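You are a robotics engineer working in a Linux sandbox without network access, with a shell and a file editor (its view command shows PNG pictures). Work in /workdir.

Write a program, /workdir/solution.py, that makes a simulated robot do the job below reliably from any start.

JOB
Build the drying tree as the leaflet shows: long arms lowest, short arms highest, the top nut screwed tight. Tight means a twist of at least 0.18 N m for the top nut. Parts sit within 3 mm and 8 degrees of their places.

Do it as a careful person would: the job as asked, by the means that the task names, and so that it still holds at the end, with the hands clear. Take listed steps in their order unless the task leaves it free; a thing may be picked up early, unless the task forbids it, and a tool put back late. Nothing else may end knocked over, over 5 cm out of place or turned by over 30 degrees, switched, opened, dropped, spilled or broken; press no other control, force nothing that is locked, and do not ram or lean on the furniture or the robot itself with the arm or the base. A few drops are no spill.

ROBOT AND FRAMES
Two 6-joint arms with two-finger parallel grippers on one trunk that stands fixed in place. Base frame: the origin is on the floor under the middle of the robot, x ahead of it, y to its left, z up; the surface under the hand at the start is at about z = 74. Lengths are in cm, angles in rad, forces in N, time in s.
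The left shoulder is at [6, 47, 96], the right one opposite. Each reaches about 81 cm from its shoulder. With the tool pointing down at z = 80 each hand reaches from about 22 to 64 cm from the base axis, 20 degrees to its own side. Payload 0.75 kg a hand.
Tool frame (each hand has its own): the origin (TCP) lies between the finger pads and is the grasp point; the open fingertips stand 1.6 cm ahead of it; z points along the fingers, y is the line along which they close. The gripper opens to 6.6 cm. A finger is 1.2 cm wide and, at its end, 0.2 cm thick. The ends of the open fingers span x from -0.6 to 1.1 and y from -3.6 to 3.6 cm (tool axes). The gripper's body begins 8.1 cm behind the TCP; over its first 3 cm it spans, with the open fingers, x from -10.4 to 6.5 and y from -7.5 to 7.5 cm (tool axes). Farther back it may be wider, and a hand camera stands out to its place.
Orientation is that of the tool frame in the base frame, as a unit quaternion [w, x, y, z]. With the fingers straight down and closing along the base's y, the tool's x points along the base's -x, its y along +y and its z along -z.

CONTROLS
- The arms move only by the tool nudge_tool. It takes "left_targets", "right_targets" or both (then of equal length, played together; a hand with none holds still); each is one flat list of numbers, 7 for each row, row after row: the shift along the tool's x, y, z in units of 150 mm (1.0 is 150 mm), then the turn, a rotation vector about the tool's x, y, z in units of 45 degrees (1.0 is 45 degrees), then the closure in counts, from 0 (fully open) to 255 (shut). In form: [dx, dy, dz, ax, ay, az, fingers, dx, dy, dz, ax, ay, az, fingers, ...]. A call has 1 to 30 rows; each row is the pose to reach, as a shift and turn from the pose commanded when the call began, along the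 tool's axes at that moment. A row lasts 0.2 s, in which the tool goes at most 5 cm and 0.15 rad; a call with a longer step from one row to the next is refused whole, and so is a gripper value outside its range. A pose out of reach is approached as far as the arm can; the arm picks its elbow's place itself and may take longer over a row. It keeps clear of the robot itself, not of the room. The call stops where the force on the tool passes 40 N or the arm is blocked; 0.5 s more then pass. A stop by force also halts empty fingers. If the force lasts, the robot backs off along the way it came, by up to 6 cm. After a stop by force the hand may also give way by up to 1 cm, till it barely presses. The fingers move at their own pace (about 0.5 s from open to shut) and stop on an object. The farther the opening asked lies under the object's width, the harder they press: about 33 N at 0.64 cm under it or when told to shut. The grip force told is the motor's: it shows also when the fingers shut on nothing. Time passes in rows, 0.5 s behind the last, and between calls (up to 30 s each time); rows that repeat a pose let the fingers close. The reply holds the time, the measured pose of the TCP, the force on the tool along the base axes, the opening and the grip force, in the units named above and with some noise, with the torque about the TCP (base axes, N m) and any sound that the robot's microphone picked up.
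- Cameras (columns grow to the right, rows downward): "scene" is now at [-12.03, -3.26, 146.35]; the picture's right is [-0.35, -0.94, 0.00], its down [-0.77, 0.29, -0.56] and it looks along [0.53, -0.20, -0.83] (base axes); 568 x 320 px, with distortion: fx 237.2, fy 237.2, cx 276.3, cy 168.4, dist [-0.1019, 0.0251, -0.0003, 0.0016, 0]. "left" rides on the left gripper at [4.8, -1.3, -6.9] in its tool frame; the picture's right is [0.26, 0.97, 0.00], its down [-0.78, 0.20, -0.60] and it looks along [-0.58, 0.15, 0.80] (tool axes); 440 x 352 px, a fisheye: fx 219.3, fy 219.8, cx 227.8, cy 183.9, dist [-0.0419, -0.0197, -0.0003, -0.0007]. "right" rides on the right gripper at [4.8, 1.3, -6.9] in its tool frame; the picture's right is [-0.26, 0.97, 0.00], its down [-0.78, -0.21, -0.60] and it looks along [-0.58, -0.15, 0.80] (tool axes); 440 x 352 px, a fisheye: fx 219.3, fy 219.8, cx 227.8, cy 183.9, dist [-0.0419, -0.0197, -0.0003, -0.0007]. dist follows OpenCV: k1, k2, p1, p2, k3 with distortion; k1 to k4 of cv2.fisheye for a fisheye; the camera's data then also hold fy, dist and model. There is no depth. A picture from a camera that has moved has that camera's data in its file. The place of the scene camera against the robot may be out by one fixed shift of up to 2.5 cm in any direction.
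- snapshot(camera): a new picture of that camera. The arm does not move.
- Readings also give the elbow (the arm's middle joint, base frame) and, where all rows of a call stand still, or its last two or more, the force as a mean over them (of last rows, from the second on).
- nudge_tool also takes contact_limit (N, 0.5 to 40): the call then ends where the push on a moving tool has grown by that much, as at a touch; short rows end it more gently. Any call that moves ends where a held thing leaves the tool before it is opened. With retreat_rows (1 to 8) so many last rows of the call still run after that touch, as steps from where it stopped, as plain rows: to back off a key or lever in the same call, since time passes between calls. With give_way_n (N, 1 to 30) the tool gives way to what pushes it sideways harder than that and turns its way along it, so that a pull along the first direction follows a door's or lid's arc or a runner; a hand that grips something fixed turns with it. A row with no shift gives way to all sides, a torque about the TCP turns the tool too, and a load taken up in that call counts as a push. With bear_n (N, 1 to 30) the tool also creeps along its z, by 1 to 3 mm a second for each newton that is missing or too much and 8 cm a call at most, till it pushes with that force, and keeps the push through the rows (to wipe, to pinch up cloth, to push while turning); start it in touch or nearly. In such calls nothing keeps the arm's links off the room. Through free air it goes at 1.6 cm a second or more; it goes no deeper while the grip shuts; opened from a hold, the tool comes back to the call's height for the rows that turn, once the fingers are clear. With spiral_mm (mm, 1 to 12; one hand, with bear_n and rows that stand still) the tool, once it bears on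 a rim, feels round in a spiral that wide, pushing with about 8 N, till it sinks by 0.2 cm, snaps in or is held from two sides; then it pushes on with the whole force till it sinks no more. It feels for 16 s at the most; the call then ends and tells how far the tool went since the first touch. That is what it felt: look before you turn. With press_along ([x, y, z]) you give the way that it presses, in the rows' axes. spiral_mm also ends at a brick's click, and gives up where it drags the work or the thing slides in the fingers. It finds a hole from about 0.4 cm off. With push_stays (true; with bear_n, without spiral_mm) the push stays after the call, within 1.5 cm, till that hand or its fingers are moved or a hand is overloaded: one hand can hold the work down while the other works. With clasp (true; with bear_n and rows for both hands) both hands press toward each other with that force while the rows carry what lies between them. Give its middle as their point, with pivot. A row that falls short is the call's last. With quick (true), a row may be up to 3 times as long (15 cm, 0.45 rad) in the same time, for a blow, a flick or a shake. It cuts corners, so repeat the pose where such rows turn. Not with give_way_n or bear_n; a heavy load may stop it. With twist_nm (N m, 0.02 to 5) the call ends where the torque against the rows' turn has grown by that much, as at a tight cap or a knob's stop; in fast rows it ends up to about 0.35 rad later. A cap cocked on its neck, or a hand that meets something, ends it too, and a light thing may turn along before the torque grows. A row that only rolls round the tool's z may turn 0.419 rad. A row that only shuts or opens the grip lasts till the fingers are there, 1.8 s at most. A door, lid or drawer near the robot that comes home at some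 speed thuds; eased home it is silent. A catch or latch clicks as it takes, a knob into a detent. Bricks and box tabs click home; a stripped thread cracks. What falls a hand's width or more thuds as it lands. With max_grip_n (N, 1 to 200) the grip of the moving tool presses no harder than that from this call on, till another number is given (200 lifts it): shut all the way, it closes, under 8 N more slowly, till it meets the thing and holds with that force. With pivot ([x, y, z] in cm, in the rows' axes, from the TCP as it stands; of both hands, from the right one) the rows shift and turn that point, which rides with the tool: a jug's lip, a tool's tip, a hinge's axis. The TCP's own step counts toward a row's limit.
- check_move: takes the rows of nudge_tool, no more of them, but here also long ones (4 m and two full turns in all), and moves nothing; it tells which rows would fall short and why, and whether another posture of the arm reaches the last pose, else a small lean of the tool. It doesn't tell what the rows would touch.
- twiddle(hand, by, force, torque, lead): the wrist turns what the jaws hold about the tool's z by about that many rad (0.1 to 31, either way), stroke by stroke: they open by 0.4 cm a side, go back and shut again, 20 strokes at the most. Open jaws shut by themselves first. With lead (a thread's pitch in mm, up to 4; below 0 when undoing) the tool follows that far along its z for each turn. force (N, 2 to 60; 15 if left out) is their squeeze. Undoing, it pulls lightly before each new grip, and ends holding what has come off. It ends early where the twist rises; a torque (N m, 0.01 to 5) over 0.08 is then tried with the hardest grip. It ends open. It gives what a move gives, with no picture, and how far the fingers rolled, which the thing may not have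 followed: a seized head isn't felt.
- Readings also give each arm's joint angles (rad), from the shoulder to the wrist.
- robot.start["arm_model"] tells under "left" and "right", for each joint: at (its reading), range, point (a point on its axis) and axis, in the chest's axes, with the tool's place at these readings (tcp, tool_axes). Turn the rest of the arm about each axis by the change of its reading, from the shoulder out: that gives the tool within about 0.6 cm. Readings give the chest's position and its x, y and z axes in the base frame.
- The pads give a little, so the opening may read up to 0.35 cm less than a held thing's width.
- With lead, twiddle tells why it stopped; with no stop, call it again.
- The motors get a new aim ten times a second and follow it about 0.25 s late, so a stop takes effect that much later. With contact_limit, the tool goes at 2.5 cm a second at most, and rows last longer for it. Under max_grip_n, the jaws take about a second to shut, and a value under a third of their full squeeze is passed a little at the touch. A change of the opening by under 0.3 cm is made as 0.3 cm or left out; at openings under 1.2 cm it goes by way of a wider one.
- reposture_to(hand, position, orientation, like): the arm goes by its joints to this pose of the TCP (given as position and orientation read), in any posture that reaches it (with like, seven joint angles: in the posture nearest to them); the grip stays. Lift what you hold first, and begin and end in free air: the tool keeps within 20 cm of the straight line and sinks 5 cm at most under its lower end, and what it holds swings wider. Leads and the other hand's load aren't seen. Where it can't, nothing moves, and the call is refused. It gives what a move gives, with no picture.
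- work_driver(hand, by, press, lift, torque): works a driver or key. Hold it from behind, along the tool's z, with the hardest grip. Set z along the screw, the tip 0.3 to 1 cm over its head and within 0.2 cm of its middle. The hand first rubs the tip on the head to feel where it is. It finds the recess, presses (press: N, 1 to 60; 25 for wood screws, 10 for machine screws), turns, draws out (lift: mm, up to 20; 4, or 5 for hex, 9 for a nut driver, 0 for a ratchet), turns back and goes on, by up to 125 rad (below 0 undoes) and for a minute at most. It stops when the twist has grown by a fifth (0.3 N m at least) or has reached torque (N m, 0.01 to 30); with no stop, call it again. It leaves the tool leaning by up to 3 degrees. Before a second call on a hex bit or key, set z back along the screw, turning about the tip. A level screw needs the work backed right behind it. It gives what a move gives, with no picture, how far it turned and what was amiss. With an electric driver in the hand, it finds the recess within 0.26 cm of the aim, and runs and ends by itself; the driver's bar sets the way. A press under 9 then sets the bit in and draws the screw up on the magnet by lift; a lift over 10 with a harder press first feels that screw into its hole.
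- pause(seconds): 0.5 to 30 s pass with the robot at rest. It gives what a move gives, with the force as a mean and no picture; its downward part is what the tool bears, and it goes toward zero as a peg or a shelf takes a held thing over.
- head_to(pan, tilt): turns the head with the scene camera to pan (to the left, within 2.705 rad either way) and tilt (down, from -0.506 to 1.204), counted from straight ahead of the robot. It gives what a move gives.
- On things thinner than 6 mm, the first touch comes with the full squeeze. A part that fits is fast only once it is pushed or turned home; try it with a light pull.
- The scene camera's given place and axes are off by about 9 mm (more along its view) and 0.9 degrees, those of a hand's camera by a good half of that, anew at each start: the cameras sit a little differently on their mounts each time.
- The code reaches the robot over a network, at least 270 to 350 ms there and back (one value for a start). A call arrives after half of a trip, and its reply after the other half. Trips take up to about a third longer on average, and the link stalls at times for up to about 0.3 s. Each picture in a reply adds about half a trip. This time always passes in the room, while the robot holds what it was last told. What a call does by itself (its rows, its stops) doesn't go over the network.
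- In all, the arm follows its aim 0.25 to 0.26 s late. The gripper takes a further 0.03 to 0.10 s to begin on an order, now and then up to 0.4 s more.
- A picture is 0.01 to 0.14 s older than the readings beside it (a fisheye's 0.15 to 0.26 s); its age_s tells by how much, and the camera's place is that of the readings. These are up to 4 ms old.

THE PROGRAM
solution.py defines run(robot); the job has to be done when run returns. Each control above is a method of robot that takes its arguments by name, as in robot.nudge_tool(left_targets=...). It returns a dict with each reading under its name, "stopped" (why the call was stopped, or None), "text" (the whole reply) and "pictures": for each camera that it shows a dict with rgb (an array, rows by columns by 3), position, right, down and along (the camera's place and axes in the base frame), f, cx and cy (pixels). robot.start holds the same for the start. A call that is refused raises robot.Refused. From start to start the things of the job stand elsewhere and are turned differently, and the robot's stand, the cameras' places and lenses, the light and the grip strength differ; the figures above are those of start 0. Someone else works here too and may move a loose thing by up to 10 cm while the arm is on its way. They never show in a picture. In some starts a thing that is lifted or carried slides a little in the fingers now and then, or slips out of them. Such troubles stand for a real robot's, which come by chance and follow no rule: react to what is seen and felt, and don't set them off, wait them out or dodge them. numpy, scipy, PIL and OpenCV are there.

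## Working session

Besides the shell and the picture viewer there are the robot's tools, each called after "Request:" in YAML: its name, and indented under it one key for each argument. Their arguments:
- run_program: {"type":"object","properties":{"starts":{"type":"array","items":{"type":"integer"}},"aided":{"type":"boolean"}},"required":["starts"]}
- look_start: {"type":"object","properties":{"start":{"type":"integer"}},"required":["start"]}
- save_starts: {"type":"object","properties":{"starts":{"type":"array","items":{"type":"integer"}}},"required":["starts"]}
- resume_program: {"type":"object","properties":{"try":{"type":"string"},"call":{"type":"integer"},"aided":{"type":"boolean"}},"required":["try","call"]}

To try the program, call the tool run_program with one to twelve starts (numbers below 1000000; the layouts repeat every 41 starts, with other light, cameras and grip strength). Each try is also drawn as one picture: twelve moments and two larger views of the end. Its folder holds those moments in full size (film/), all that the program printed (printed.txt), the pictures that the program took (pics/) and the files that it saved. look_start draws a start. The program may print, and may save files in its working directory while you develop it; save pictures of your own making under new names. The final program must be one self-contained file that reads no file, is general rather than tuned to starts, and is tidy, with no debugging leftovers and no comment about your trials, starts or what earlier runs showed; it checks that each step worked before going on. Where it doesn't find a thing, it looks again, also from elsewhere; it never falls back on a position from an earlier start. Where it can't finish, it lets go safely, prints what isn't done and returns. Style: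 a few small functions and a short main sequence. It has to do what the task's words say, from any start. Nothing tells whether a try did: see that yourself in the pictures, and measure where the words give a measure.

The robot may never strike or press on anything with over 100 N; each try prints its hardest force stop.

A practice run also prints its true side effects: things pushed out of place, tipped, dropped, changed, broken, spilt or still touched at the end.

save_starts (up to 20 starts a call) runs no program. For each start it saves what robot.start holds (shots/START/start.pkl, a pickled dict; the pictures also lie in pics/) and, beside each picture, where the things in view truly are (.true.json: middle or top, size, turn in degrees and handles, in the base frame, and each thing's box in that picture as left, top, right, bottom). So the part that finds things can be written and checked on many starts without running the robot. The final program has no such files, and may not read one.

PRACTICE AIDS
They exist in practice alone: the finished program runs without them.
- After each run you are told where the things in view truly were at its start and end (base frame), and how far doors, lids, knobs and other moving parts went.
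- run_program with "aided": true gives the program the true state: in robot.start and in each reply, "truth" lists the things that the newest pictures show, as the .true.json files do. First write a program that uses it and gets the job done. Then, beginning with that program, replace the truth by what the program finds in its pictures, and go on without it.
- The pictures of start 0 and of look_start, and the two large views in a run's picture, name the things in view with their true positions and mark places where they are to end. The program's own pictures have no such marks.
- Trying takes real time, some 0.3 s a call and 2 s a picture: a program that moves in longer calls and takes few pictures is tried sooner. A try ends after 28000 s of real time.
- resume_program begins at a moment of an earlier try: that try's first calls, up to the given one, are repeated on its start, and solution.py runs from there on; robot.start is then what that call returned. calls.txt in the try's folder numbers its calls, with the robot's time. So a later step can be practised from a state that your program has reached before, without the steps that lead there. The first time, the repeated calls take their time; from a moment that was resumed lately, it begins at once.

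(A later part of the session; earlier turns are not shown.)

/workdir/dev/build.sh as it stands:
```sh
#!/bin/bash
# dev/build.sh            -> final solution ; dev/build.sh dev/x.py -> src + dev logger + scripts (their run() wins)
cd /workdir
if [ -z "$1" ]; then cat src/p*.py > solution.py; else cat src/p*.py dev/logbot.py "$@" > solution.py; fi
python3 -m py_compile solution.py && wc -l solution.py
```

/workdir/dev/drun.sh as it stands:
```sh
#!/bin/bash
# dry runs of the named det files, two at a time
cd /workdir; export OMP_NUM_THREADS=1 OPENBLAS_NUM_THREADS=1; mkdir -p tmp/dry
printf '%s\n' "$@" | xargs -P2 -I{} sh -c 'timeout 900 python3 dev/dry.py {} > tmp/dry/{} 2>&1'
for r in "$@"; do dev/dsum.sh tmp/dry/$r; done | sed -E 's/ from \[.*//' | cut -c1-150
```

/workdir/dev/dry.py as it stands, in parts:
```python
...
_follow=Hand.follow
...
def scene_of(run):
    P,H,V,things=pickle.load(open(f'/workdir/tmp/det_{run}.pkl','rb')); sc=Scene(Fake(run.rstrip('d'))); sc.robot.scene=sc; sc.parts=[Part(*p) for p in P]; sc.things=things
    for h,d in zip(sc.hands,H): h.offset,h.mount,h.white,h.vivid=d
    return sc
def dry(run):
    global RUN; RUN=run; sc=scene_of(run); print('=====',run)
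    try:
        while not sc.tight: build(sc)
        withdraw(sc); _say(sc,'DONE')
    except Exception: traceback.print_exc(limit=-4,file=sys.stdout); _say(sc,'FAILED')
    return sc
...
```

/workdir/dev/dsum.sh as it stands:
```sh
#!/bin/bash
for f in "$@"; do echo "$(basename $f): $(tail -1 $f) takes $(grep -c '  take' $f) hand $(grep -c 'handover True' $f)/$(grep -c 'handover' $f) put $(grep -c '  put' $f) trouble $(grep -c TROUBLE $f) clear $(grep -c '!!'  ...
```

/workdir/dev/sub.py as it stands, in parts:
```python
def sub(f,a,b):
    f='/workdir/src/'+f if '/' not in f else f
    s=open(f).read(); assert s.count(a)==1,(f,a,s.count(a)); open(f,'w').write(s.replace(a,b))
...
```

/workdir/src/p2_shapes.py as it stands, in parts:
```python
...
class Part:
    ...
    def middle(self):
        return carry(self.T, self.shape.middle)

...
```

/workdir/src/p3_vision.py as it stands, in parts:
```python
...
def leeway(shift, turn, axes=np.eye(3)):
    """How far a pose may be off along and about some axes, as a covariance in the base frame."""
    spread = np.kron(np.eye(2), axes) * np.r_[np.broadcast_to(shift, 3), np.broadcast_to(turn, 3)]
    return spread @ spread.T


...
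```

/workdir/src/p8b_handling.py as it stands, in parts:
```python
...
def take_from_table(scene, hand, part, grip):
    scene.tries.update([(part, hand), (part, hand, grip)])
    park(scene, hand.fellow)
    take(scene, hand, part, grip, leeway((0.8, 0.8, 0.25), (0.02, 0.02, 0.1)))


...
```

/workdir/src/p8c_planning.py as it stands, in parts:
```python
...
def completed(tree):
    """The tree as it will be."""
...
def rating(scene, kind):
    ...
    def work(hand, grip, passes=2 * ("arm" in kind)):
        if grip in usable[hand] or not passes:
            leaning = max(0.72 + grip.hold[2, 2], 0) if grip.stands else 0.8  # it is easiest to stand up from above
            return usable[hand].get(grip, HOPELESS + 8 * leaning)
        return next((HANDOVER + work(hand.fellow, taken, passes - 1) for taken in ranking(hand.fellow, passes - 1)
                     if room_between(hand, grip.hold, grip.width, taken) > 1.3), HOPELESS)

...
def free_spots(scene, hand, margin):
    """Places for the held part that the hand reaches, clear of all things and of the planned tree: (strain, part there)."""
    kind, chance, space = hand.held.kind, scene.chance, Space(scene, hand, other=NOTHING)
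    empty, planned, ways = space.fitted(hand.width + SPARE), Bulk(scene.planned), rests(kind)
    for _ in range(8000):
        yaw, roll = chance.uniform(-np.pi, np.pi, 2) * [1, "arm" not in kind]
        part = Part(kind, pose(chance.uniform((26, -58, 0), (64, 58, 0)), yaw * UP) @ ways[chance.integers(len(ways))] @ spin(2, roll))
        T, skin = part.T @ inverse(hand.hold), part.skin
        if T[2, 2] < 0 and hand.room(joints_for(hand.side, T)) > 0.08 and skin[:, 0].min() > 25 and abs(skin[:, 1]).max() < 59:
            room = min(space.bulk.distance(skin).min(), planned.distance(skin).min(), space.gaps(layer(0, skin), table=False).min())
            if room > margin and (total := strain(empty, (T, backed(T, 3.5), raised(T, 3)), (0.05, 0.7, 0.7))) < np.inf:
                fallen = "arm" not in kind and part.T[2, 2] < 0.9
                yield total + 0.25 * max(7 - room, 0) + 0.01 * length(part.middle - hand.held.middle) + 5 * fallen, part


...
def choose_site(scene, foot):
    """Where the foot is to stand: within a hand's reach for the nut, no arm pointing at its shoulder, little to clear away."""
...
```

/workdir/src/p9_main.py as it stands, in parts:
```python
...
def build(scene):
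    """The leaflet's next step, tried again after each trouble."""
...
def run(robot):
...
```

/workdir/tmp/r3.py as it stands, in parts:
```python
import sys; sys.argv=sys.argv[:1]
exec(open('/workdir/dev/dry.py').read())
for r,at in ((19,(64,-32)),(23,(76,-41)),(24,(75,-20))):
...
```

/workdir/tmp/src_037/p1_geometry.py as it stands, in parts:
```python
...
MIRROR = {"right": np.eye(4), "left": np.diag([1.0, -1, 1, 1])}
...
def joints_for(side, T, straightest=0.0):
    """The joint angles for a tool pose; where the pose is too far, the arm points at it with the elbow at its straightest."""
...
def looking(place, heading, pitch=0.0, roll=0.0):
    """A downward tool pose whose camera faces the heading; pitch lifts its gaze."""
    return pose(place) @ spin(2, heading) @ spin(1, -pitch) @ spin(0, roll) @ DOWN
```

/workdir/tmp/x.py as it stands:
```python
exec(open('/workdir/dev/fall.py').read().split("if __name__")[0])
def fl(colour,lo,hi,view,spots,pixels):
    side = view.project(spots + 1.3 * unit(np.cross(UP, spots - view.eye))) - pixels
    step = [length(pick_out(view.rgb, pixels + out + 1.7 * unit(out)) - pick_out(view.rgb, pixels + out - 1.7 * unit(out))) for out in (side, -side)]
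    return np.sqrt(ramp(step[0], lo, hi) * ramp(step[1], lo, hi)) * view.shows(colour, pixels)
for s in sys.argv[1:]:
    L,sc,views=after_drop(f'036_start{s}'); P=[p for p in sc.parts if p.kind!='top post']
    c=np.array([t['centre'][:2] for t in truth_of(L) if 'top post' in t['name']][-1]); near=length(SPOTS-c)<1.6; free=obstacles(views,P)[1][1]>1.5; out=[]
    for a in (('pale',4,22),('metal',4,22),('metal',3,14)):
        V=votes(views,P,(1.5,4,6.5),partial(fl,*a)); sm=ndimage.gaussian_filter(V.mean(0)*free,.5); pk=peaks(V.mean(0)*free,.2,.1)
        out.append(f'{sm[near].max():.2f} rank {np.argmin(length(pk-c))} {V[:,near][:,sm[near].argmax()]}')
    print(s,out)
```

```bash
cd /workdir && kill -- -$(cat /tmp/bash_jobs.1000/dca7842cfaec/pid); pkill -f dev/dry.py; cat src/p3_vision.py src/p5_calibrate.py
```

```text
# ------------------------------------------------------------------ pictures

FINGER_OUTLINE = np.array([[2.2, 3.5, -5.4], [1.517, 1.638, -1.65], [0.91, 0, 1.745],
                           [-0.091, -0.048, 1.582], [-2.033, 0.502, -3.65], [-3.2, 0.85, -7]])


def camera_pose(picture):
    u, _, v = np.linalg.svd(np.c_[picture["right"], picture["down"], picture["along"]])
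    return pose(picture["position"], u @ v)


def pick_out(image, pixels):
    pixels = np.asarray(pixels, np.float32)
    flat = np.r_[pixels.reshape(-1, 2), np.zeros((-pixels[..., 0].size % 1024 + 1024, 2), np.float32)].reshape(-1, 1024, 2)
    values = cv2.remap(image, flat, None, cv2.INTER_LINEAR).reshape(-1, *image.shape[2:])
    return values[:pixels[..., 0].size].reshape(pixels.shape[:-1] + image.shape[2:])


def ramp(value, start, end):
    return np.clip((value - start) / (end - start), 0, 1)


class View:
    """One picture of a hand's fisheye camera, with the pose that it was taken from."""

    def __init__(self, picture, hand, balls=()):
        self.hand, self.width, self.balls, self.jaw = hand, hand.width, balls, None
        self.read = joints_for(hand.side, camera_pose(picture) @ inverse(hand.stated_mount))
        self.rgb = cv2.GaussianBlur(picture["rgb"].astype(np.float32), (0, 0), 0.6)
        self.focus, self.centre = np.array([picture["f"], picture["fy"]]), np.array([picture["cx"], picture["cy"]])
        self.bend = np.array(picture["dist"], float)
        self.place()

    def place(self):
        self.T = tool_at(self.hand.side, self.read + self.hand.offset) @ self.hand.mount

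    @property
    def eye(self):
        return self.T[:3, 3]

    def project(self, points, T=None):
        x, y, z = np.moveaxis(carry(inverse(self.T if T is None else T), points), -1, 0)
        off = np.hypot(x, y) + 1e-9
        angle = np.minimum(np.arctan2(off, z), 1.5)
        scale = angle * np.polyval(np.r_[self.bend[::-1], 1], angle * angle) / off
        return np.stack([x * scale, y * scale], -1) * self.focus + self.centre

    def onto(self, pixels, height):
        """Where the rays through some pixels meet a level plane."""
        flat = cv2.fisheye.undistortPoints(((pixels - self.centre) / self.focus)[None], np.eye(3), self.bend)[0]
        rays = layer(1, flat) @ self.T[:3, :3].T
        return self.eye + rays * ((height - self.eye[2]) / np.minimum(rays[:, 2], -1e-3))[:, None]

    def fingers(self, steps=12):
        """The outlines of the two fingers in the tool's frame."""
        outline = np.vstack([np.linspace(a, b, steps) for a, b in zip(FINGER_OUTLINE, FINGER_OUTLINE[1:])])
        return [(outline + [0, self.width / 2, 0]) * [1, sign, 1] for sign in (1, -1)]

    @cached_property
    def clear(self):
        """1 where the picture shows the room, 0 where it shows the robot or nothing."""
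        return self.past_fingers((1, -1))

    def past_fingers(self, sides):
        rows, columns = np.indices(self.rgb.shape[:2])
        clear = np.uint8(np.hypot(columns - self.centre[0], rows - self.centre[1]) < 0.97 * self.focus[0])
        for sign in sides:
            outline = np.r_[self.fingers()[sign < 0], np.linspace([-3.2, 6 * sign, -8], [2.2, 9 * sign, -6], 8)]
            cv2.fillPoly(clear, [np.int32(self.project(outline, self.hand.mount).round())], 0)
        for *middle, radius in self.balls:
            size = self.focus[0] * (radius + 0.25) / max(length(middle - self.eye), radius)
            cv2.circle(clear, np.int32(self.project(middle)), int(size), 0, -1)
        return cv2.erode(clear, np.ones((5, 5)), borderValue=0).astype(np.float32)

    def sees(self, points):
        """Which points neither the robot nor a mask hides; a finger hides nothing on the camera's side of its pad."""
        pixels = self.project(points)
        between = abs(points[:, 1]) < self.width / 2 + 0.15
        return (pick_out(self.clear, pixels) > 0.99) | (self.jaw is not None and between & (pick_out(self.jaw, pixels) > 0.99))

    def without(self, parts):
        """The same picture with some parts masked out."""
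        view = copy(self)
        view.clear = self.clear.copy()
        for part in parts:
            piece = part.shape.solid * 100 + (part.shape.points[:, 0] // 3 if "arm" in part.kind else 0)
            for k in np.unique(piece):
                outline = cv2.convexHull(np.int32(self.project(carry(part.T, part.shape.points[piece == k])).round()))
                cv2.drawContours(view.clear, [outline], 0, 0, -1)
                cv2.drawContours(view.clear, [outline], 0, 0, 5)
        return view

    def riding(self):
        """The same picture, placed in the tool's frame; in the shade of the fingers, a part may have any colour."""
        view = self.without([])
        view.T, view.jaw = self.hand.mount, self.past_fingers([sign for sign in (1, -1) if sign * self.hand.mount[1, 3] > self.width / 2])
        view.colours = {name: np.maximum(share, self.colours["shade"]) for name, share in self.colours.items()}
        return view

    @cached_property
    def colours(self):
        """How well each pixel fits each colour, judged against the colour of the table."""
        red, green, blue = np.moveaxis(np.log((self.rgb + 8) / (self.hand.white + 8)), -1, 0)
        warm, leafy, light = (red - blue) / self.hand.vivid, (green - (red + blue) / 2) / self.hand.vivid, (red + green + blue) / 3
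        maps = {"green": ramp(leafy - 0.12 * warm.clip(0), 0.08, 0.18),
                "wood": ramp(warm, 0.24, 0.42) * ramp(light, -1.6, -1.2) * ramp(leafy + 0.02 * ramp(light, -0.3, 0), 0, 0.04),
                "rack": ramp(warm, 0.16, 0.3) * ramp(light, -0.5, -0.8) * ramp(leafy, 0.02, -0.01)}
        grey = 1 - np.maximum.reduce(list(maps.values()))
        maps.update(dark=grey * ramp(light, -0.3, -0.5), pale=grey * ramp(light, -0.9, -0.6), black=grey * ramp(light, -1.0, -1.2))
        maps["metal"] = np.maximum(maps["pale"], 0.8 * (1 - maps["wood"]) * (1 - maps["black"]))  # it mirrors what is near
        maps["shade"] = 0.8 * ramp(light, -0.9, -1.2)
        maps["foreign"] = np.maximum(ramp(warm, 0.05, 0.12), ramp(light, -0.35, -0.55))
        maps["mesh"] = ramp(cv2.GaussianBlur(abs(light - cv2.GaussianBlur(light, (0, 0), 2)).clip(0, 0.06), (0, 0), 3), 0.012, 0.025)
        return {name: np.uint8(255 * share) for name, share in maps.items()}

    def shows(self, colour, pixels):
        return pick_out(self.colours[colour], pixels) / 255


# ------------------------------------------------------------------ fitting parts to pictures

def outline_of(part, view, others=()):
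    """The edge samples that the camera sees: place, outward normal, direction, whether it is a silhouette, and weight."""
    shape, eye = part.shape, carry(inverse(part.T), view.eye)
    sight = eye - shape.points
    front, next_front = (sight * shape.face).sum(1) > 0, (sight * shape.next_face).sum(1) > 0
    seen = np.flatnonzero(np.where(shape.rounded, front != next_front, front | next_front))
    normal = unit(np.cross(sight[seen], shape.along[seen]))
    corner, silhouette = (shape.face + shape.next_face)[seen], (front != next_front)[seen]
    normal *= np.sign((normal * corner).sum(1))[:, None]
    points, turn = carry(part.T, shape.points[seen]), part.T[:3, :3].T
    hidden = Bulk([part]).hides(points, view.eye, -0.02)
    hidden[np.arange(len(seen)), shape.solid[seen]] = False
    keep = ~hidden.any(1) & view.sees(points)
    keep[keep] = ~Bulk([other for other in others if other is not part]).hides(points[keep], view.eye, 0.05).any(1)
    points += shape.eased[seen] * (np.where(silhouette[:, None], normal, unit(corner)) - corner) @ turn
    return points[keep], normal[keep] @ turn, shape.along[seen][keep] @ turn, silhouette[keep], shape.weight[seen][keep]


def edges_near(part, view, others, reach):
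    """Looks for the part's edges within so many pixels: samples, normals, misses (cm), pixels per cm, trust and more."""
    points, normal, along, silhouette, weight = outline_of(part, view, others)
    pixels = view.project(points)
    outward = (view.project(points + 0.01 * normal) - pixels) / 0.01
    steps = np.arange(-reach - 2, reach + 2.1, 0.5)
    line = pixels[:, None] + steps[:, None] * unit(outward)[:, None]
    onward = (view.project(points + 0.01 * along) - pixels) / 0.01
    profile = sum(pick_out(view.rgb, line + k * unit(onward)[:, None]) for k in (-1, 0, 1)) / 3
    slope = length(profile[:, 2:] - profile[:, :-2])
    before, peak, after = slope[:, 2:-4], slope[:, 3:-3], slope[:, 4:-2]
    own = view.shows("pale" if part.kind == "foot" else part.shape.colour, line)
    if part.kind == "foot":
        own = np.where((carry(inverse(part.T), points)[:, 2] > 1.1)[:, None], own, view.shows("dark", line))
    inside, outside = own[:, 1:-7], own[:, 7:-1] * silhouette[:, None]
    score = (np.sqrt(peak) * (peak >= before) * (peak >= after) * np.exp(-0.7 * (steps[4:-4] / reach) ** 2)
             * (0.1 + inside) * (1 - 0.5 * outside))
    best = np.arange(len(points)), score.argmax(1)
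    found = steps[4:-4][best[1]] + 0.25 * (before - after)[best] / np.minimum((before - 2 * peak + after)[best], -1e-6)
    trust = ramp(peak[best], 3, 14) * inside[best] * (score[best] > 0)
    return points, normal, found / length(outward), length(outward), trust, silhouette, weight * ramp(length(onward), 0, 16)


def leeway(shift, turn, axes=np.eye(3)):
    """How far a pose may be off along and about some axes, as a covariance in the base frame."""
    spread = np.kron(np.eye(2), axes) * np.r_[np.broadcast_to(shift, 3), np.broadcast_to(turn, 3)]
    return spread @ spread.T


def tied(parts, about, together, play=1.0):
    """The leeway of some parts that move about a point nearly as one."""
    levers = np.vstack([np.eye(6) - np.kron([[0, 1], [0, 0]], np.cross(np.eye(3), part.middle - about)) for part in parts])
    return levers @ together @ levers.T + block_diag(*[leeway(0.03 * play, 0.015 * play)] * len(parts))


def nudged(T, about, step):
    return pose(about + step[:3], step[3:]) @ pose(-about) @ T


def fit(parts, views, part_leeway, view_leeway, others=(), reaches=(6, 4, 2.5, 1.5, 1.5)):
    """Moves parts and views within their leeway till the edges agree; gives how the views were moved.

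    A part may look a third of a pixel fatter or slimmer than it is, which must not be taken for its distance.
    """
    prior = np.linalg.inv(block_diag(*part_leeway, *(view_leeway or [leeway(1e-4, 1e-5)] * len(views))))
    moved = np.zeros(len(prior))
    for reach in reaches:
        terms = []
        for (i, part), (j, view) in itertools.product(enumerate(parts), enumerate(views, len(parts))):
            points, normal, miss, scale, trust, silhouette, weight = edges_near(part, view, others, reach)
            rows = np.c_[normal, np.cross(points - part.middle, normal), -normal, -np.cross(points - view.eye, normal)]
            terms.append((np.r_[6 * i:6 * i + 6, 6 * j:6 * j + 6], rows * scale[:, None], miss * scale, trust * weight, silhouette))
        step = np.zeros(len(prior))
        for softness in (reach, reach / 2, reach / 3, reach / 4):
            matrix, pull = prior.copy(), -prior @ moved
            for index, rows, miss, trust, silhouette in terms:
                weight = trust / (1 + ((miss - rows @ step[index]) / softness) ** 2)
                weighted = rows.T * weight - np.outer(rows.T @ (weight * silhouette), weight * silhouette) / (weight @ silhouette + 9)
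                matrix[np.ix_(index, index)] += weighted @ rows
                pull[index] += weighted @ miss
            step = np.linalg.solve(matrix, pull)
        moved += step
        for thing, about, its_step in zip([*parts, *views], [p.middle for p in parts] + [v.eye for v in views],
                                          step.reshape(-1, 6)):
            thing.T = nudged(thing.T, about, its_step)
    return moved[6 * len(parts):]


def support(part, views, others=()):
    """How many of the part's edge samples the pictures bear out, how many they should show, and the weighed balance of the two."""
    total = np.zeros(3)
    for view in views:
        _, _, miss, scale, trust, _, weight = edges_near(part, view, others, 2)
        off = abs(miss * scale)
        total += trust @ ramp(off, 1.4, 0.7), len(trust), weight @ (trust * ramp(off, 1.9, 0.9) - 0.35)
    return total


VIEW_LEEWAY = leeway(0.15, 0.005)  # what the joints' offsets leave unexplained of a camera's pose
CLOSE_LEEWAY = leeway(0.02, 0.002)  # the same between pictures that are taken a few cm apart


class Trial:
    """Some parts as they are fitted from guessed poses, and how well the pictures then bear them out."""

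    def __init__(self, parts, poses, views, its_leeway, others, reach, view_leeway=CLOSE_LEEWAY):
        self.parts, taken_from = [Part(part.kind, T) for part, T in zip(parts, poses)], [view.T for view in views]
        others = [other for other in others if other not in parts] + self.parts
        fit(self.parts, views, [its_leeway], [view_leeway] * len(views), others, [r for r in (12, 9, 6, 4, 2.5, 1.5, 1.5) if r <= reach])
        good, seen, merits = np.transpose([support(part, views, others) for part in self.parts])
        self.merit, self.share, self.shares = merits.sum() / len(views), good.sum() / max(seen.sum(), 40), good / seen.clip(40)
        good, seen, _ = support(self.parts[0], views[-1:], others)
        self.still_there = good > 0.28 * seen - 5
        for view, T in zip(views, taken_from):
            view.T = T


def refit(parts, views, its_leeway, others=(), lookalikes=(), guesses=(), doubt=3, **options):
    """The best fit of some parts: from where they are, from moves that hardly change their looks and, at need, from others."""
    def tried(move, reach, its_doubt):
        trial = Trial(parts, [move @ part.T for part in parts], views, its_leeway, others, reach, **options)
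        trial.merit -= its_doubt
        return trial

    trials = [tried(np.eye(4), 4, 0), tried(np.eye(4), 12, 1), *(tried(move, 9, doubt) for move in lookalikes)]
    share = max(trial.share for trial in trials)
    if share < 0.65:
        trials += [trial for move in guesses if (trial := tried(move, 9, 2 * doubt)).share > share + 0.12]
    return max(trials, key=lambda trial: trial.merit)


# ------------------------------------------------------------------ calibrating the hands

OFFSET_SPREAD = np.radians([1.5, 1.5, 1.5, 3, 3, 3])


def palette(views):
    """The table's colour in some pictures, and how vivid the wood on it looks."""
    spots = layer(TABLE, np.mgrid[26:62, -55:55].reshape(2, -1).T)
    seen = np.vstack([pick_out(v.rgb, v.project(spots))[pick_out(v.clear, v.project(spots)) > 0.99] for v in views])
    white = np.median(seen[seen.mean(1) > 0.5 * np.percentile(seen.mean(1), 80)], axis=0)
    red, green, blue = np.log((seen + 8) / (white + 8)).T
    wood = (red - blue > 0.3) & (red > green) & (red > -0.3)
    return white, np.median(np.r_[(red - blue)[wood] / 0.6, 1])


def true_mount(views):
    """Where the camera sits on its gripper, from the dark outlines that the fingers leave in every picture."""
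    view = views[0]
    shade = np.percentile([v.rgb.mean(2) for v in views], 70, axis=0)
    patches, _ = ndimage.label(ndimage.binary_opening(shade > 0.55 * view.hand.white.mean(), iterations=2))
    room = ndimage.binary_fill_holes(patches == np.bincount(patches[patches > 0]).argmax())
    depth = np.where(room, ndimage.distance_transform_edt(room) - 0.5, 0.5 - ndimage.distance_transform_edt(~room))
    tips = np.vstack([outline[14:46] for outline in view.fingers()])

    def misses(x):
        pixels = view.project(tips, view.hand.stated_mount @ unscrew(x))
        return np.r_[ndimage.map_coordinates(depth, pixels.T[::-1], order=1, mode="nearest"), x[3:] * 120]

    x = least_squares(misses, np.zeros(6), loss="soft_l1", f_scale=3).x
    return view.hand.stated_mount @ unscrew(least_squares(misses, x, loss="soft_l1", f_scale=0.5).x)


def landmarks(view):
    """The round parts that a picture shows whole: kind, and middle in the camera's frame."""
    for kind, size in (("foot", 16), ("dish", 14.2), ("hub", 6)):
        mask = cv2.morphologyEx(np.uint8((view.colours[SHAPES[kind].colour] > 127) * view.clear), cv2.MORPH_OPEN, np.ones((3, 3)))
        for outline in cv2.findContours(mask, cv2.RETR_EXTERNAL, cv2.CHAIN_APPROX_NONE)[0]:
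            whole = pick_out(cv2.erode(view.clear, np.ones((3, 3))), outline[:, 0]).mean() > 0.9
            flat = np.float32(view.onto(outline[:, 0].astype(float), TABLE + 1)[:, :2])
            middle, sides, _ = cv2.minAreaRect(flat)
            if (whole and len(outline) > 40 and 0.8 * size < min(sides) < 1.25 * size and max(sides) < 1.7 * size
                    and cv2.contourArea(flat) > 0.65 * np.prod(sides) and length(np.r_[middle] - view.eye[:2]) < 42):
                yield kind, carry(inverse(view.T), [*middle, TABLE + 1])


def rough_offsets(hands, views):
    """Finds the joints' offsets with which all pictures put the landmarks in the same places."""
    sightings = [(view, *landmark) for view in views for landmark in landmarks(view)]

    def places(x):
        for hand, offset in zip(hands, x.reshape(2, 6) * OFFSET_SPREAD):
            hand.offset = offset
        for view in views:
            view.place()
        rays = np.array([view.T[:3, :3] @ point for view, _, point in sightings])
        return np.array([view.eye + ray * (TABLE + 1 - view.eye[2]) / ray[2] for (view, *_), ray in zip(sightings, rays)])

    if len(sightings) < 8:
        raise Trouble("too few parts are in view to calibrate the cameras")
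    kinds, x = np.array([kind for _, kind, _ in sightings]), np.zeros(12)
    for gate in (5, 3, 1.5):
        near = cdist(places(x), places(x)) < np.where(kinds == "hub", gate, 3 * gate)
        first, second = np.nonzero(np.triu(near & (kinds == kinds[:, None]), 1))
        x = least_squares(lambda x: np.r_[(lambda p: p[first] - p[second])(places(x)).ravel(), 0.3 * x], x,
                          loss="cauchy", f_scale=gate / 4).x
    places(x)


def calibrate(hands, parts, views, doubt, others=()):
    """Fits all parts and views at once, the views tied together by their hand's offsets, and corrects those."""
    effect = np.zeros((len(views), 6, 2, 6))
    for k, view in enumerate(views):
        view.place()
        effect[k, :, hands.index(view.hand)] = jacobian(view.hand.side, view.read + view.hand.offset, view.hand.mount)
    effect, spread = effect.reshape(-1, 12), np.diag(np.tile(OFFSET_SPREAD * doubt, 2) ** 2)
    together = effect @ spread @ effect.T + block_diag(*[VIEW_LEEWAY] * len(views))
    moved = fit(parts, views, [resting_leeway(part) for part in parts], [together], [*parts, *others])
    for hand, change in zip(hands, (spread @ effect.T @ np.linalg.solve(together, moved)).reshape(2, 6)):
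        hand.offset = hand.offset + change


def resting_leeway(part):
    """Whatever lies on the table itself is level and at a known height."""
    corners, upward = carry(part.T, part.shape.points), part.T[2, :3] if "arm" in part.kind else part.T[2, 2]
    if abs(corners[:, 2].min() - TABLE) < 0.15 and abs(upward).max() > 0.9995:
        return leeway((1, 1, 0.01), (0.002, 0.002, 0.2))
    return leeway(0.5, 0.1)
```

```bash
cd /workdir && cat > tmp/e.py <<'E'
exec(open('/workdir/dev/sub.py').read())
sub('p2_shapes.py','''    @property
    def surfaced(self):''','''    @property
    def fallen(self):
        """0 for an arm or an upright part, 1 for a part on its side and 2 for one on its head."""
        return ("arm" not in self.kind) * round(1 - self.T[2, 2])

    @property
    def surfaced(self):''')
sub('p8c_planning.py','''                fallen = "arm" not in kind and part.T[2, 2] < 0.9
''','')
sub('p8c_planning.py','+ 5 * fallen, part','+ 5 * part.fallen, part')
sub('p8c_planning.py','''max(0.72 + grip.hold[2, 2], 0) if grip.stands else 0.8  #''','''max(0.72 + grip.hold[2, 2], 0) + 0.6 * (not grip.stands)  #''')
sub('p8b_handling.py','leeway((0.8, 0.8, 0.25), (0.02, 0.02, 0.1)))','leeway((0.8, 0.8, 0.25), 0.15 if part.fallen == 1 else (0.02, 0.02, 0.1)))')
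sub('/workdir/dev/dry.py','''    global RUN; RUN=run; sc=scene_of(run); print('=====',run)
    try:
        while not sc.tight: build(sc)''','''    global RUN; run,*span=run.split(':'); RUN=run; sc=scene_of(run); print('=====',run)
    if span:
        foot=[p for p in sc.parts if p.kind=='foot'][0]
        for q in completed([Part('foot',choose_site(sc,foot))])[:int(span[0])-1]:
            p=min((p for p in sc.loose if p.kind==q.kind),key=lambda p:(p.fallen,p.middle[0])); p.T=q.T; sc.tree.append(p)
        for h in sc.hands: q=joints_for(h.side,MIRROR[h.side]@looking((32,-60,100),-0.4)@MIRROR[h.side]); _follow(h,[q])
    try:
        while not sc.tight and not (span and len(sc.tree)>=int(span[-1])): build(sc)''')
E
python3 tmp/e.py; sed -i 's/timeout 900/timeout ${TO:-500}/' dev/drun.sh; time TO=150 dev/drun.sh 036_start20d:21 036_start23d:21 036_start25d:9 036_start19d:21; cat tmp/dry/036_start{20d:21,23d:21,25d:9,19d:21} | cut -c1-140
```

```text
036_start20d:21: [2|9s|14c] FAILED takes 0 hand 0/0 put 0 trouble 7 clear 0 left 0 site [31.12 -7.87  0.61]
[2|9s|9c] TROUBLE NoWay: no hand can get at the nut  <build add_part fetch lift>
[2|9s|10c] TROUBLE NoWay: no hand can get at the nut  <build add_part fetch lift>
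036_start23d:21: [89|191s|23c] DONE takes 3 hand 0/0 put 2 trouble 0 clear 0 left 0 site [31.12 -7.87  0.61]
036_start25d:9: [87|189s|28c] DONE takes 3 hand 0/0 put 2 trouble 0 clear 0 left 0 site [31.12 -7.87  1.39]
036_start19d:21: [90|197s|30c] DONE takes 3 hand 0/0 put 2 trouble 0 clear 0 left 0 site [ 33.08 -11.06  -0.25]
===== 036_start20d
[0|0s|8c]   site [31.12 -7.87  0.61] from [50.31 -7.72  1.26]
[2|9s|8c] 21 nut
[2|9s|9c] TROUBLE NoWay: no hand can get at the nut  <build add_part fetch lift>
[2|9s|9c] 21 nut
[2|9s|10c] TROUBLE NoWay: no hand can get at the nut  <build add_part fetch lift>
[2|9s|10c] 21 nut
[2|9s|10c] TROUBLE NoWay: no hand can get at the nut  <build add_part fetch lift>
[2|9s|10c] 21 nut
[2|9s|11c] TROUBLE NoWay: no hand can get at the nut  <build add_part fetch lift>
[2|9s|11c] 21 nut
[2|9s|12c] TROUBLE NoWay: no hand can get at the nut  <build add_part fetch lift>
[2|9s|12c] 21 nut
[2|9s|13c] TROUBLE NoWay: no hand can get at the nut  <build add_part fetch lift>
[2|9s|13c] 21 nut
[2|9s|13c] TROUBLE NoWay: no hand can get at the nut  <build add_part fetch lift>
[2|9s|13c] 21 nut
Traceback (most recent call last):
  File "<string>", line 13, in wrapper
  File "/workdir/src/p9_main.py", line 30, in add_part
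    hand = fetch(scene, kind)
  File "/workdir/src/p8c_planning.py", line 204, in fetch
    lift(scene, liftings(scene, shut_in(scene, parts, scene.planned), work) or liftings(scene, parts, work), parts)
    ~~~~^^^^^^^^^^^^^^^^^^^^^^^^^^^^^^^^^^^^^^^^^^^^^^^^^^^^^^^^^^^^^^^^^^^^^^^^^^^^^^^^^^^^^^^^^^^^^^^^^^^^^^^^^^^
  File "/workdir/src/p8c_planning.py", line 125, in lift
    raise NoWay(f"no hand can get at the {parts[0].kind}")
NoWay: no hand can get at the nut
[2|9s|14c] FAILED
===== 036_start23d
[0|0s|3c]   site [31.12 -7.87  0.61] from [36.55 -9.39  0.53]
[2|9s|3c] 21 nut
[2|9s|4c]   take nut@67,-35,76(up -1.0) right tilt 56 w2.3 - at [0.  0.  0.9]
[27|58s|10c]   put nut@48,-49,76(up 0.0)
[27|58s|11c]   take nut@48,-49,76(up 0.0) right tilt 45 w3.3 - at [0.  0.  2.6]
[52|105s|20c]   put nut@48,-48,76
[52|105s|21c]   take nut@48,-48,76 right tilt 0 w3.3 fit at [0.  0.  2.6]
[78|153s|22c]   lined up right tilt 0 room 0.20
[89|191s|23c] DONE
===== 036_start25d
[0|0s|3c]   site [31.12 -7.87  1.39] from [ 41.11 -12.37   1.25]
[2|9s|3c] 9 post
[2|9s|3c]   take post@64,-12,75(up 0.0) right tilt 24 w2.6 - at [-0.2  0.3  2. ]
[26|56s|10c]   put post@30,-52,75(up 0.0)
[26|56s|11c]   take post@30,-52,75(up 0.0) right tilt 46 w2.6 - at [-0.1  0.3  2. ]
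[52|109s|26c]   put post@27,-50,80
[52|109s|27c]   take post@27,-50,80 right tilt 0 w1.2 fit at [-0.   0.   9.5]
[77|153s|28c]   lined up right tilt 1 room 0.63
[87|189s|28c] DONE
===== 036_start19d
[0|0s|10c]   site [ 33.08 -11.06  -0.25] from [ 50.25 -12.41  -0.43]
[2|9s|10c] 21 nut
[2|9s|11c]   take nut@56,-42,76(up -1.0) right tilt 56 w2.3 - at [0.  0.  0.9]
[27|59s|18c]   put nut@42,-50,76(up 0.0)
[27|59s|18c]   take nut@42,-50,76(up 0.0) right tilt 45 w3.3 - at [-0.  -0.   2.6]
[52|106s|28c]   put nut@42,-50,76
[52|106s|28c]   take nut@42,-50,76 right tilt 0 w3.3 fit at [0.  0.  2.6]
[79|158s|30c]   lined up right tilt 0 room 0.27
[90|197s|30c] DONE
real	0m53.563s
user	1m32.287s
sys	0m3.035s
```

```bash
cd /workdir; time dev/drun.sh 037_start27 037_start26; grep -B1 -E "  put" tmp/dry/037_start27 | cut -c1-110
```

```text
037_start27: [1267|2881s|124c] DONE takes 36 hand 9/9 put 4 trouble 0 clear 0 left 2 site [ 32.18 -10.4   -0.23]
037_start26: [1228|2856s|133c] DONE takes 34 hand 7/7 put 4 trouble 0 clear 0 left 10 site [31.12  7.87  0.96]
[1|4s|13c]   take hub@39,-8,75 right tilt 0 w5.9 fit at [0.  0.  1.2]
[24|46s|20c]   put hub@53,-50,75
[24|46s|20c]   take short arm@38,-21,75(up 0.0) right tilt 0 w1.2 - at [8.8 0.3 0.6]
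[51|100s|26c]   put short arm@45,-52,75(up 0.0)
--
[147|280s|32c]   take hub@60,2,75 left tilt 34 w5.9 fit at [ 0.  -0.   1.1]
[170|323s|41c]   put hub@49,-3,75
--
[1053|2334s|111c]   take nut@73,-39,76 right tilt 34 w3.3 - at [ 0.  -0.   2.6]
[1082|2394s|119c]   put nut@61,-42,76
real	2m14.951s
user	4m13.233s
sys	0m3.932s
```

```bash
cd /workdir && cp -r src tmp/src_038 && dev/build.sh dev/trace.py dev/job.py && cat dev/logbot.py
```

```text
2303 solution.py


# ---- dev only
import pickle, time, traceback, sys
np.set_printoptions(suppress=True, linewidth=200, precision=2)
class LogRobot:
    def __init__(s, r, start=None, base=0): s.r = r; s.start = start or r.start; s.Refused = r.Refused; s.log = []; s.base = base; s.states = {}; s.views = []
    def __getattr__(s, name):
        def f(**k):
            r = getattr(s.r, name)(**k); s.log.append((name, k, {**r, 'pictures': {c: {**p, 'rgb': None} for c, p in r.get('pictures', {}).items()}})); return r
        return f
    @property
    def clock(s): return next((l[2]['clock'] for l in s.log[::-1] if 'clock' in l[2]), 0)
    @property
    def n(s): return s.base + len(s.log)
    def save(s):
        pickle.dump(s.log, open('log.pkl', 'wb')); pickle.dump(s.start, open('start.pkl', 'wb')); pickle.dump(s.states, open('states.pkl', 'wb'))
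HAND_KEYS = ('offset', 'lead', 'closure', 'mount', 'white', 'vivid', 'read', 'width', 'hold', 'force', 'grip')
def state_of(scene):
    scene = getattr(scene.robot, '__dict__', {}).get('scene', scene)
    ix = lambda p: None if p is None else scene.parts.index(p)
    return dict(hands=[{**{k: getattr(h, k) for k in HAND_KEYS}, 'grip': h.grip and (h.grip.hold, h.grip.width, h.grip.fits), 'held': ix(h.held)} for h in scene.hands], parts=[(p.kind, p.T.copy()) for p in scene.parts],
                tree=[ix(p) for p in scene.tree], things=scene.things, planned=[(p.kind, p.T) for p in scene.planned[len(scene.tree):]])
def mark(scene, label=''):
    scene.robot.states[scene.robot.n] = state_of(scene)
    if label: print(f'[{scene.robot.n}] {label}')
def set_state(scene, st):
    scene.parts = [Part(k, T) for k, T in st['parts']]; scene.tree = [scene.parts[i] for i in st['tree']]; scene.things = st['things']
    scene.planned = scene.tree + [Part(*p) for p in st.get('planned', [])]
    for h, d in zip(scene.hands, st['hands']):
        for k in HAND_KEYS: setattr(h, k, d.get(k))
        h.vivid = h.vivid or 1; h.grip = h.grip and Grip(*h.grip); h.held = None if d['held'] is None else scene.parts[d['held']]
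def restored(robot, run, n):
    folder = f'/workdir/runs/{run}/'
    scene = Scene(LogRobot(robot, pickle.load(open(folder + 'start.pkl', 'rb')), n)); set_state(scene, pickle.load(open(folder + 'states.pkl', 'rb'))[n]); return scene
_look = Scene.look
def _logged_look(s, h):
    v = _look(s, h); mark(s); v.n = s.robot.n; return v
Scene.look = _logged_look
def guarded(scene, fn):
    t = time.time(); scene.robot.scene = scene
    try: fn(scene)
    except Exception: traceback.print_exc(limit=-4, file=sys.stdout)
    import resource
    mark(scene, f'end; real {time.time() - t:.0f} s, cpu {time.process_time():.0f} s, {resource.getrusage(0).ru_maxrss >> 10} MB'); scene.robot.save()
```

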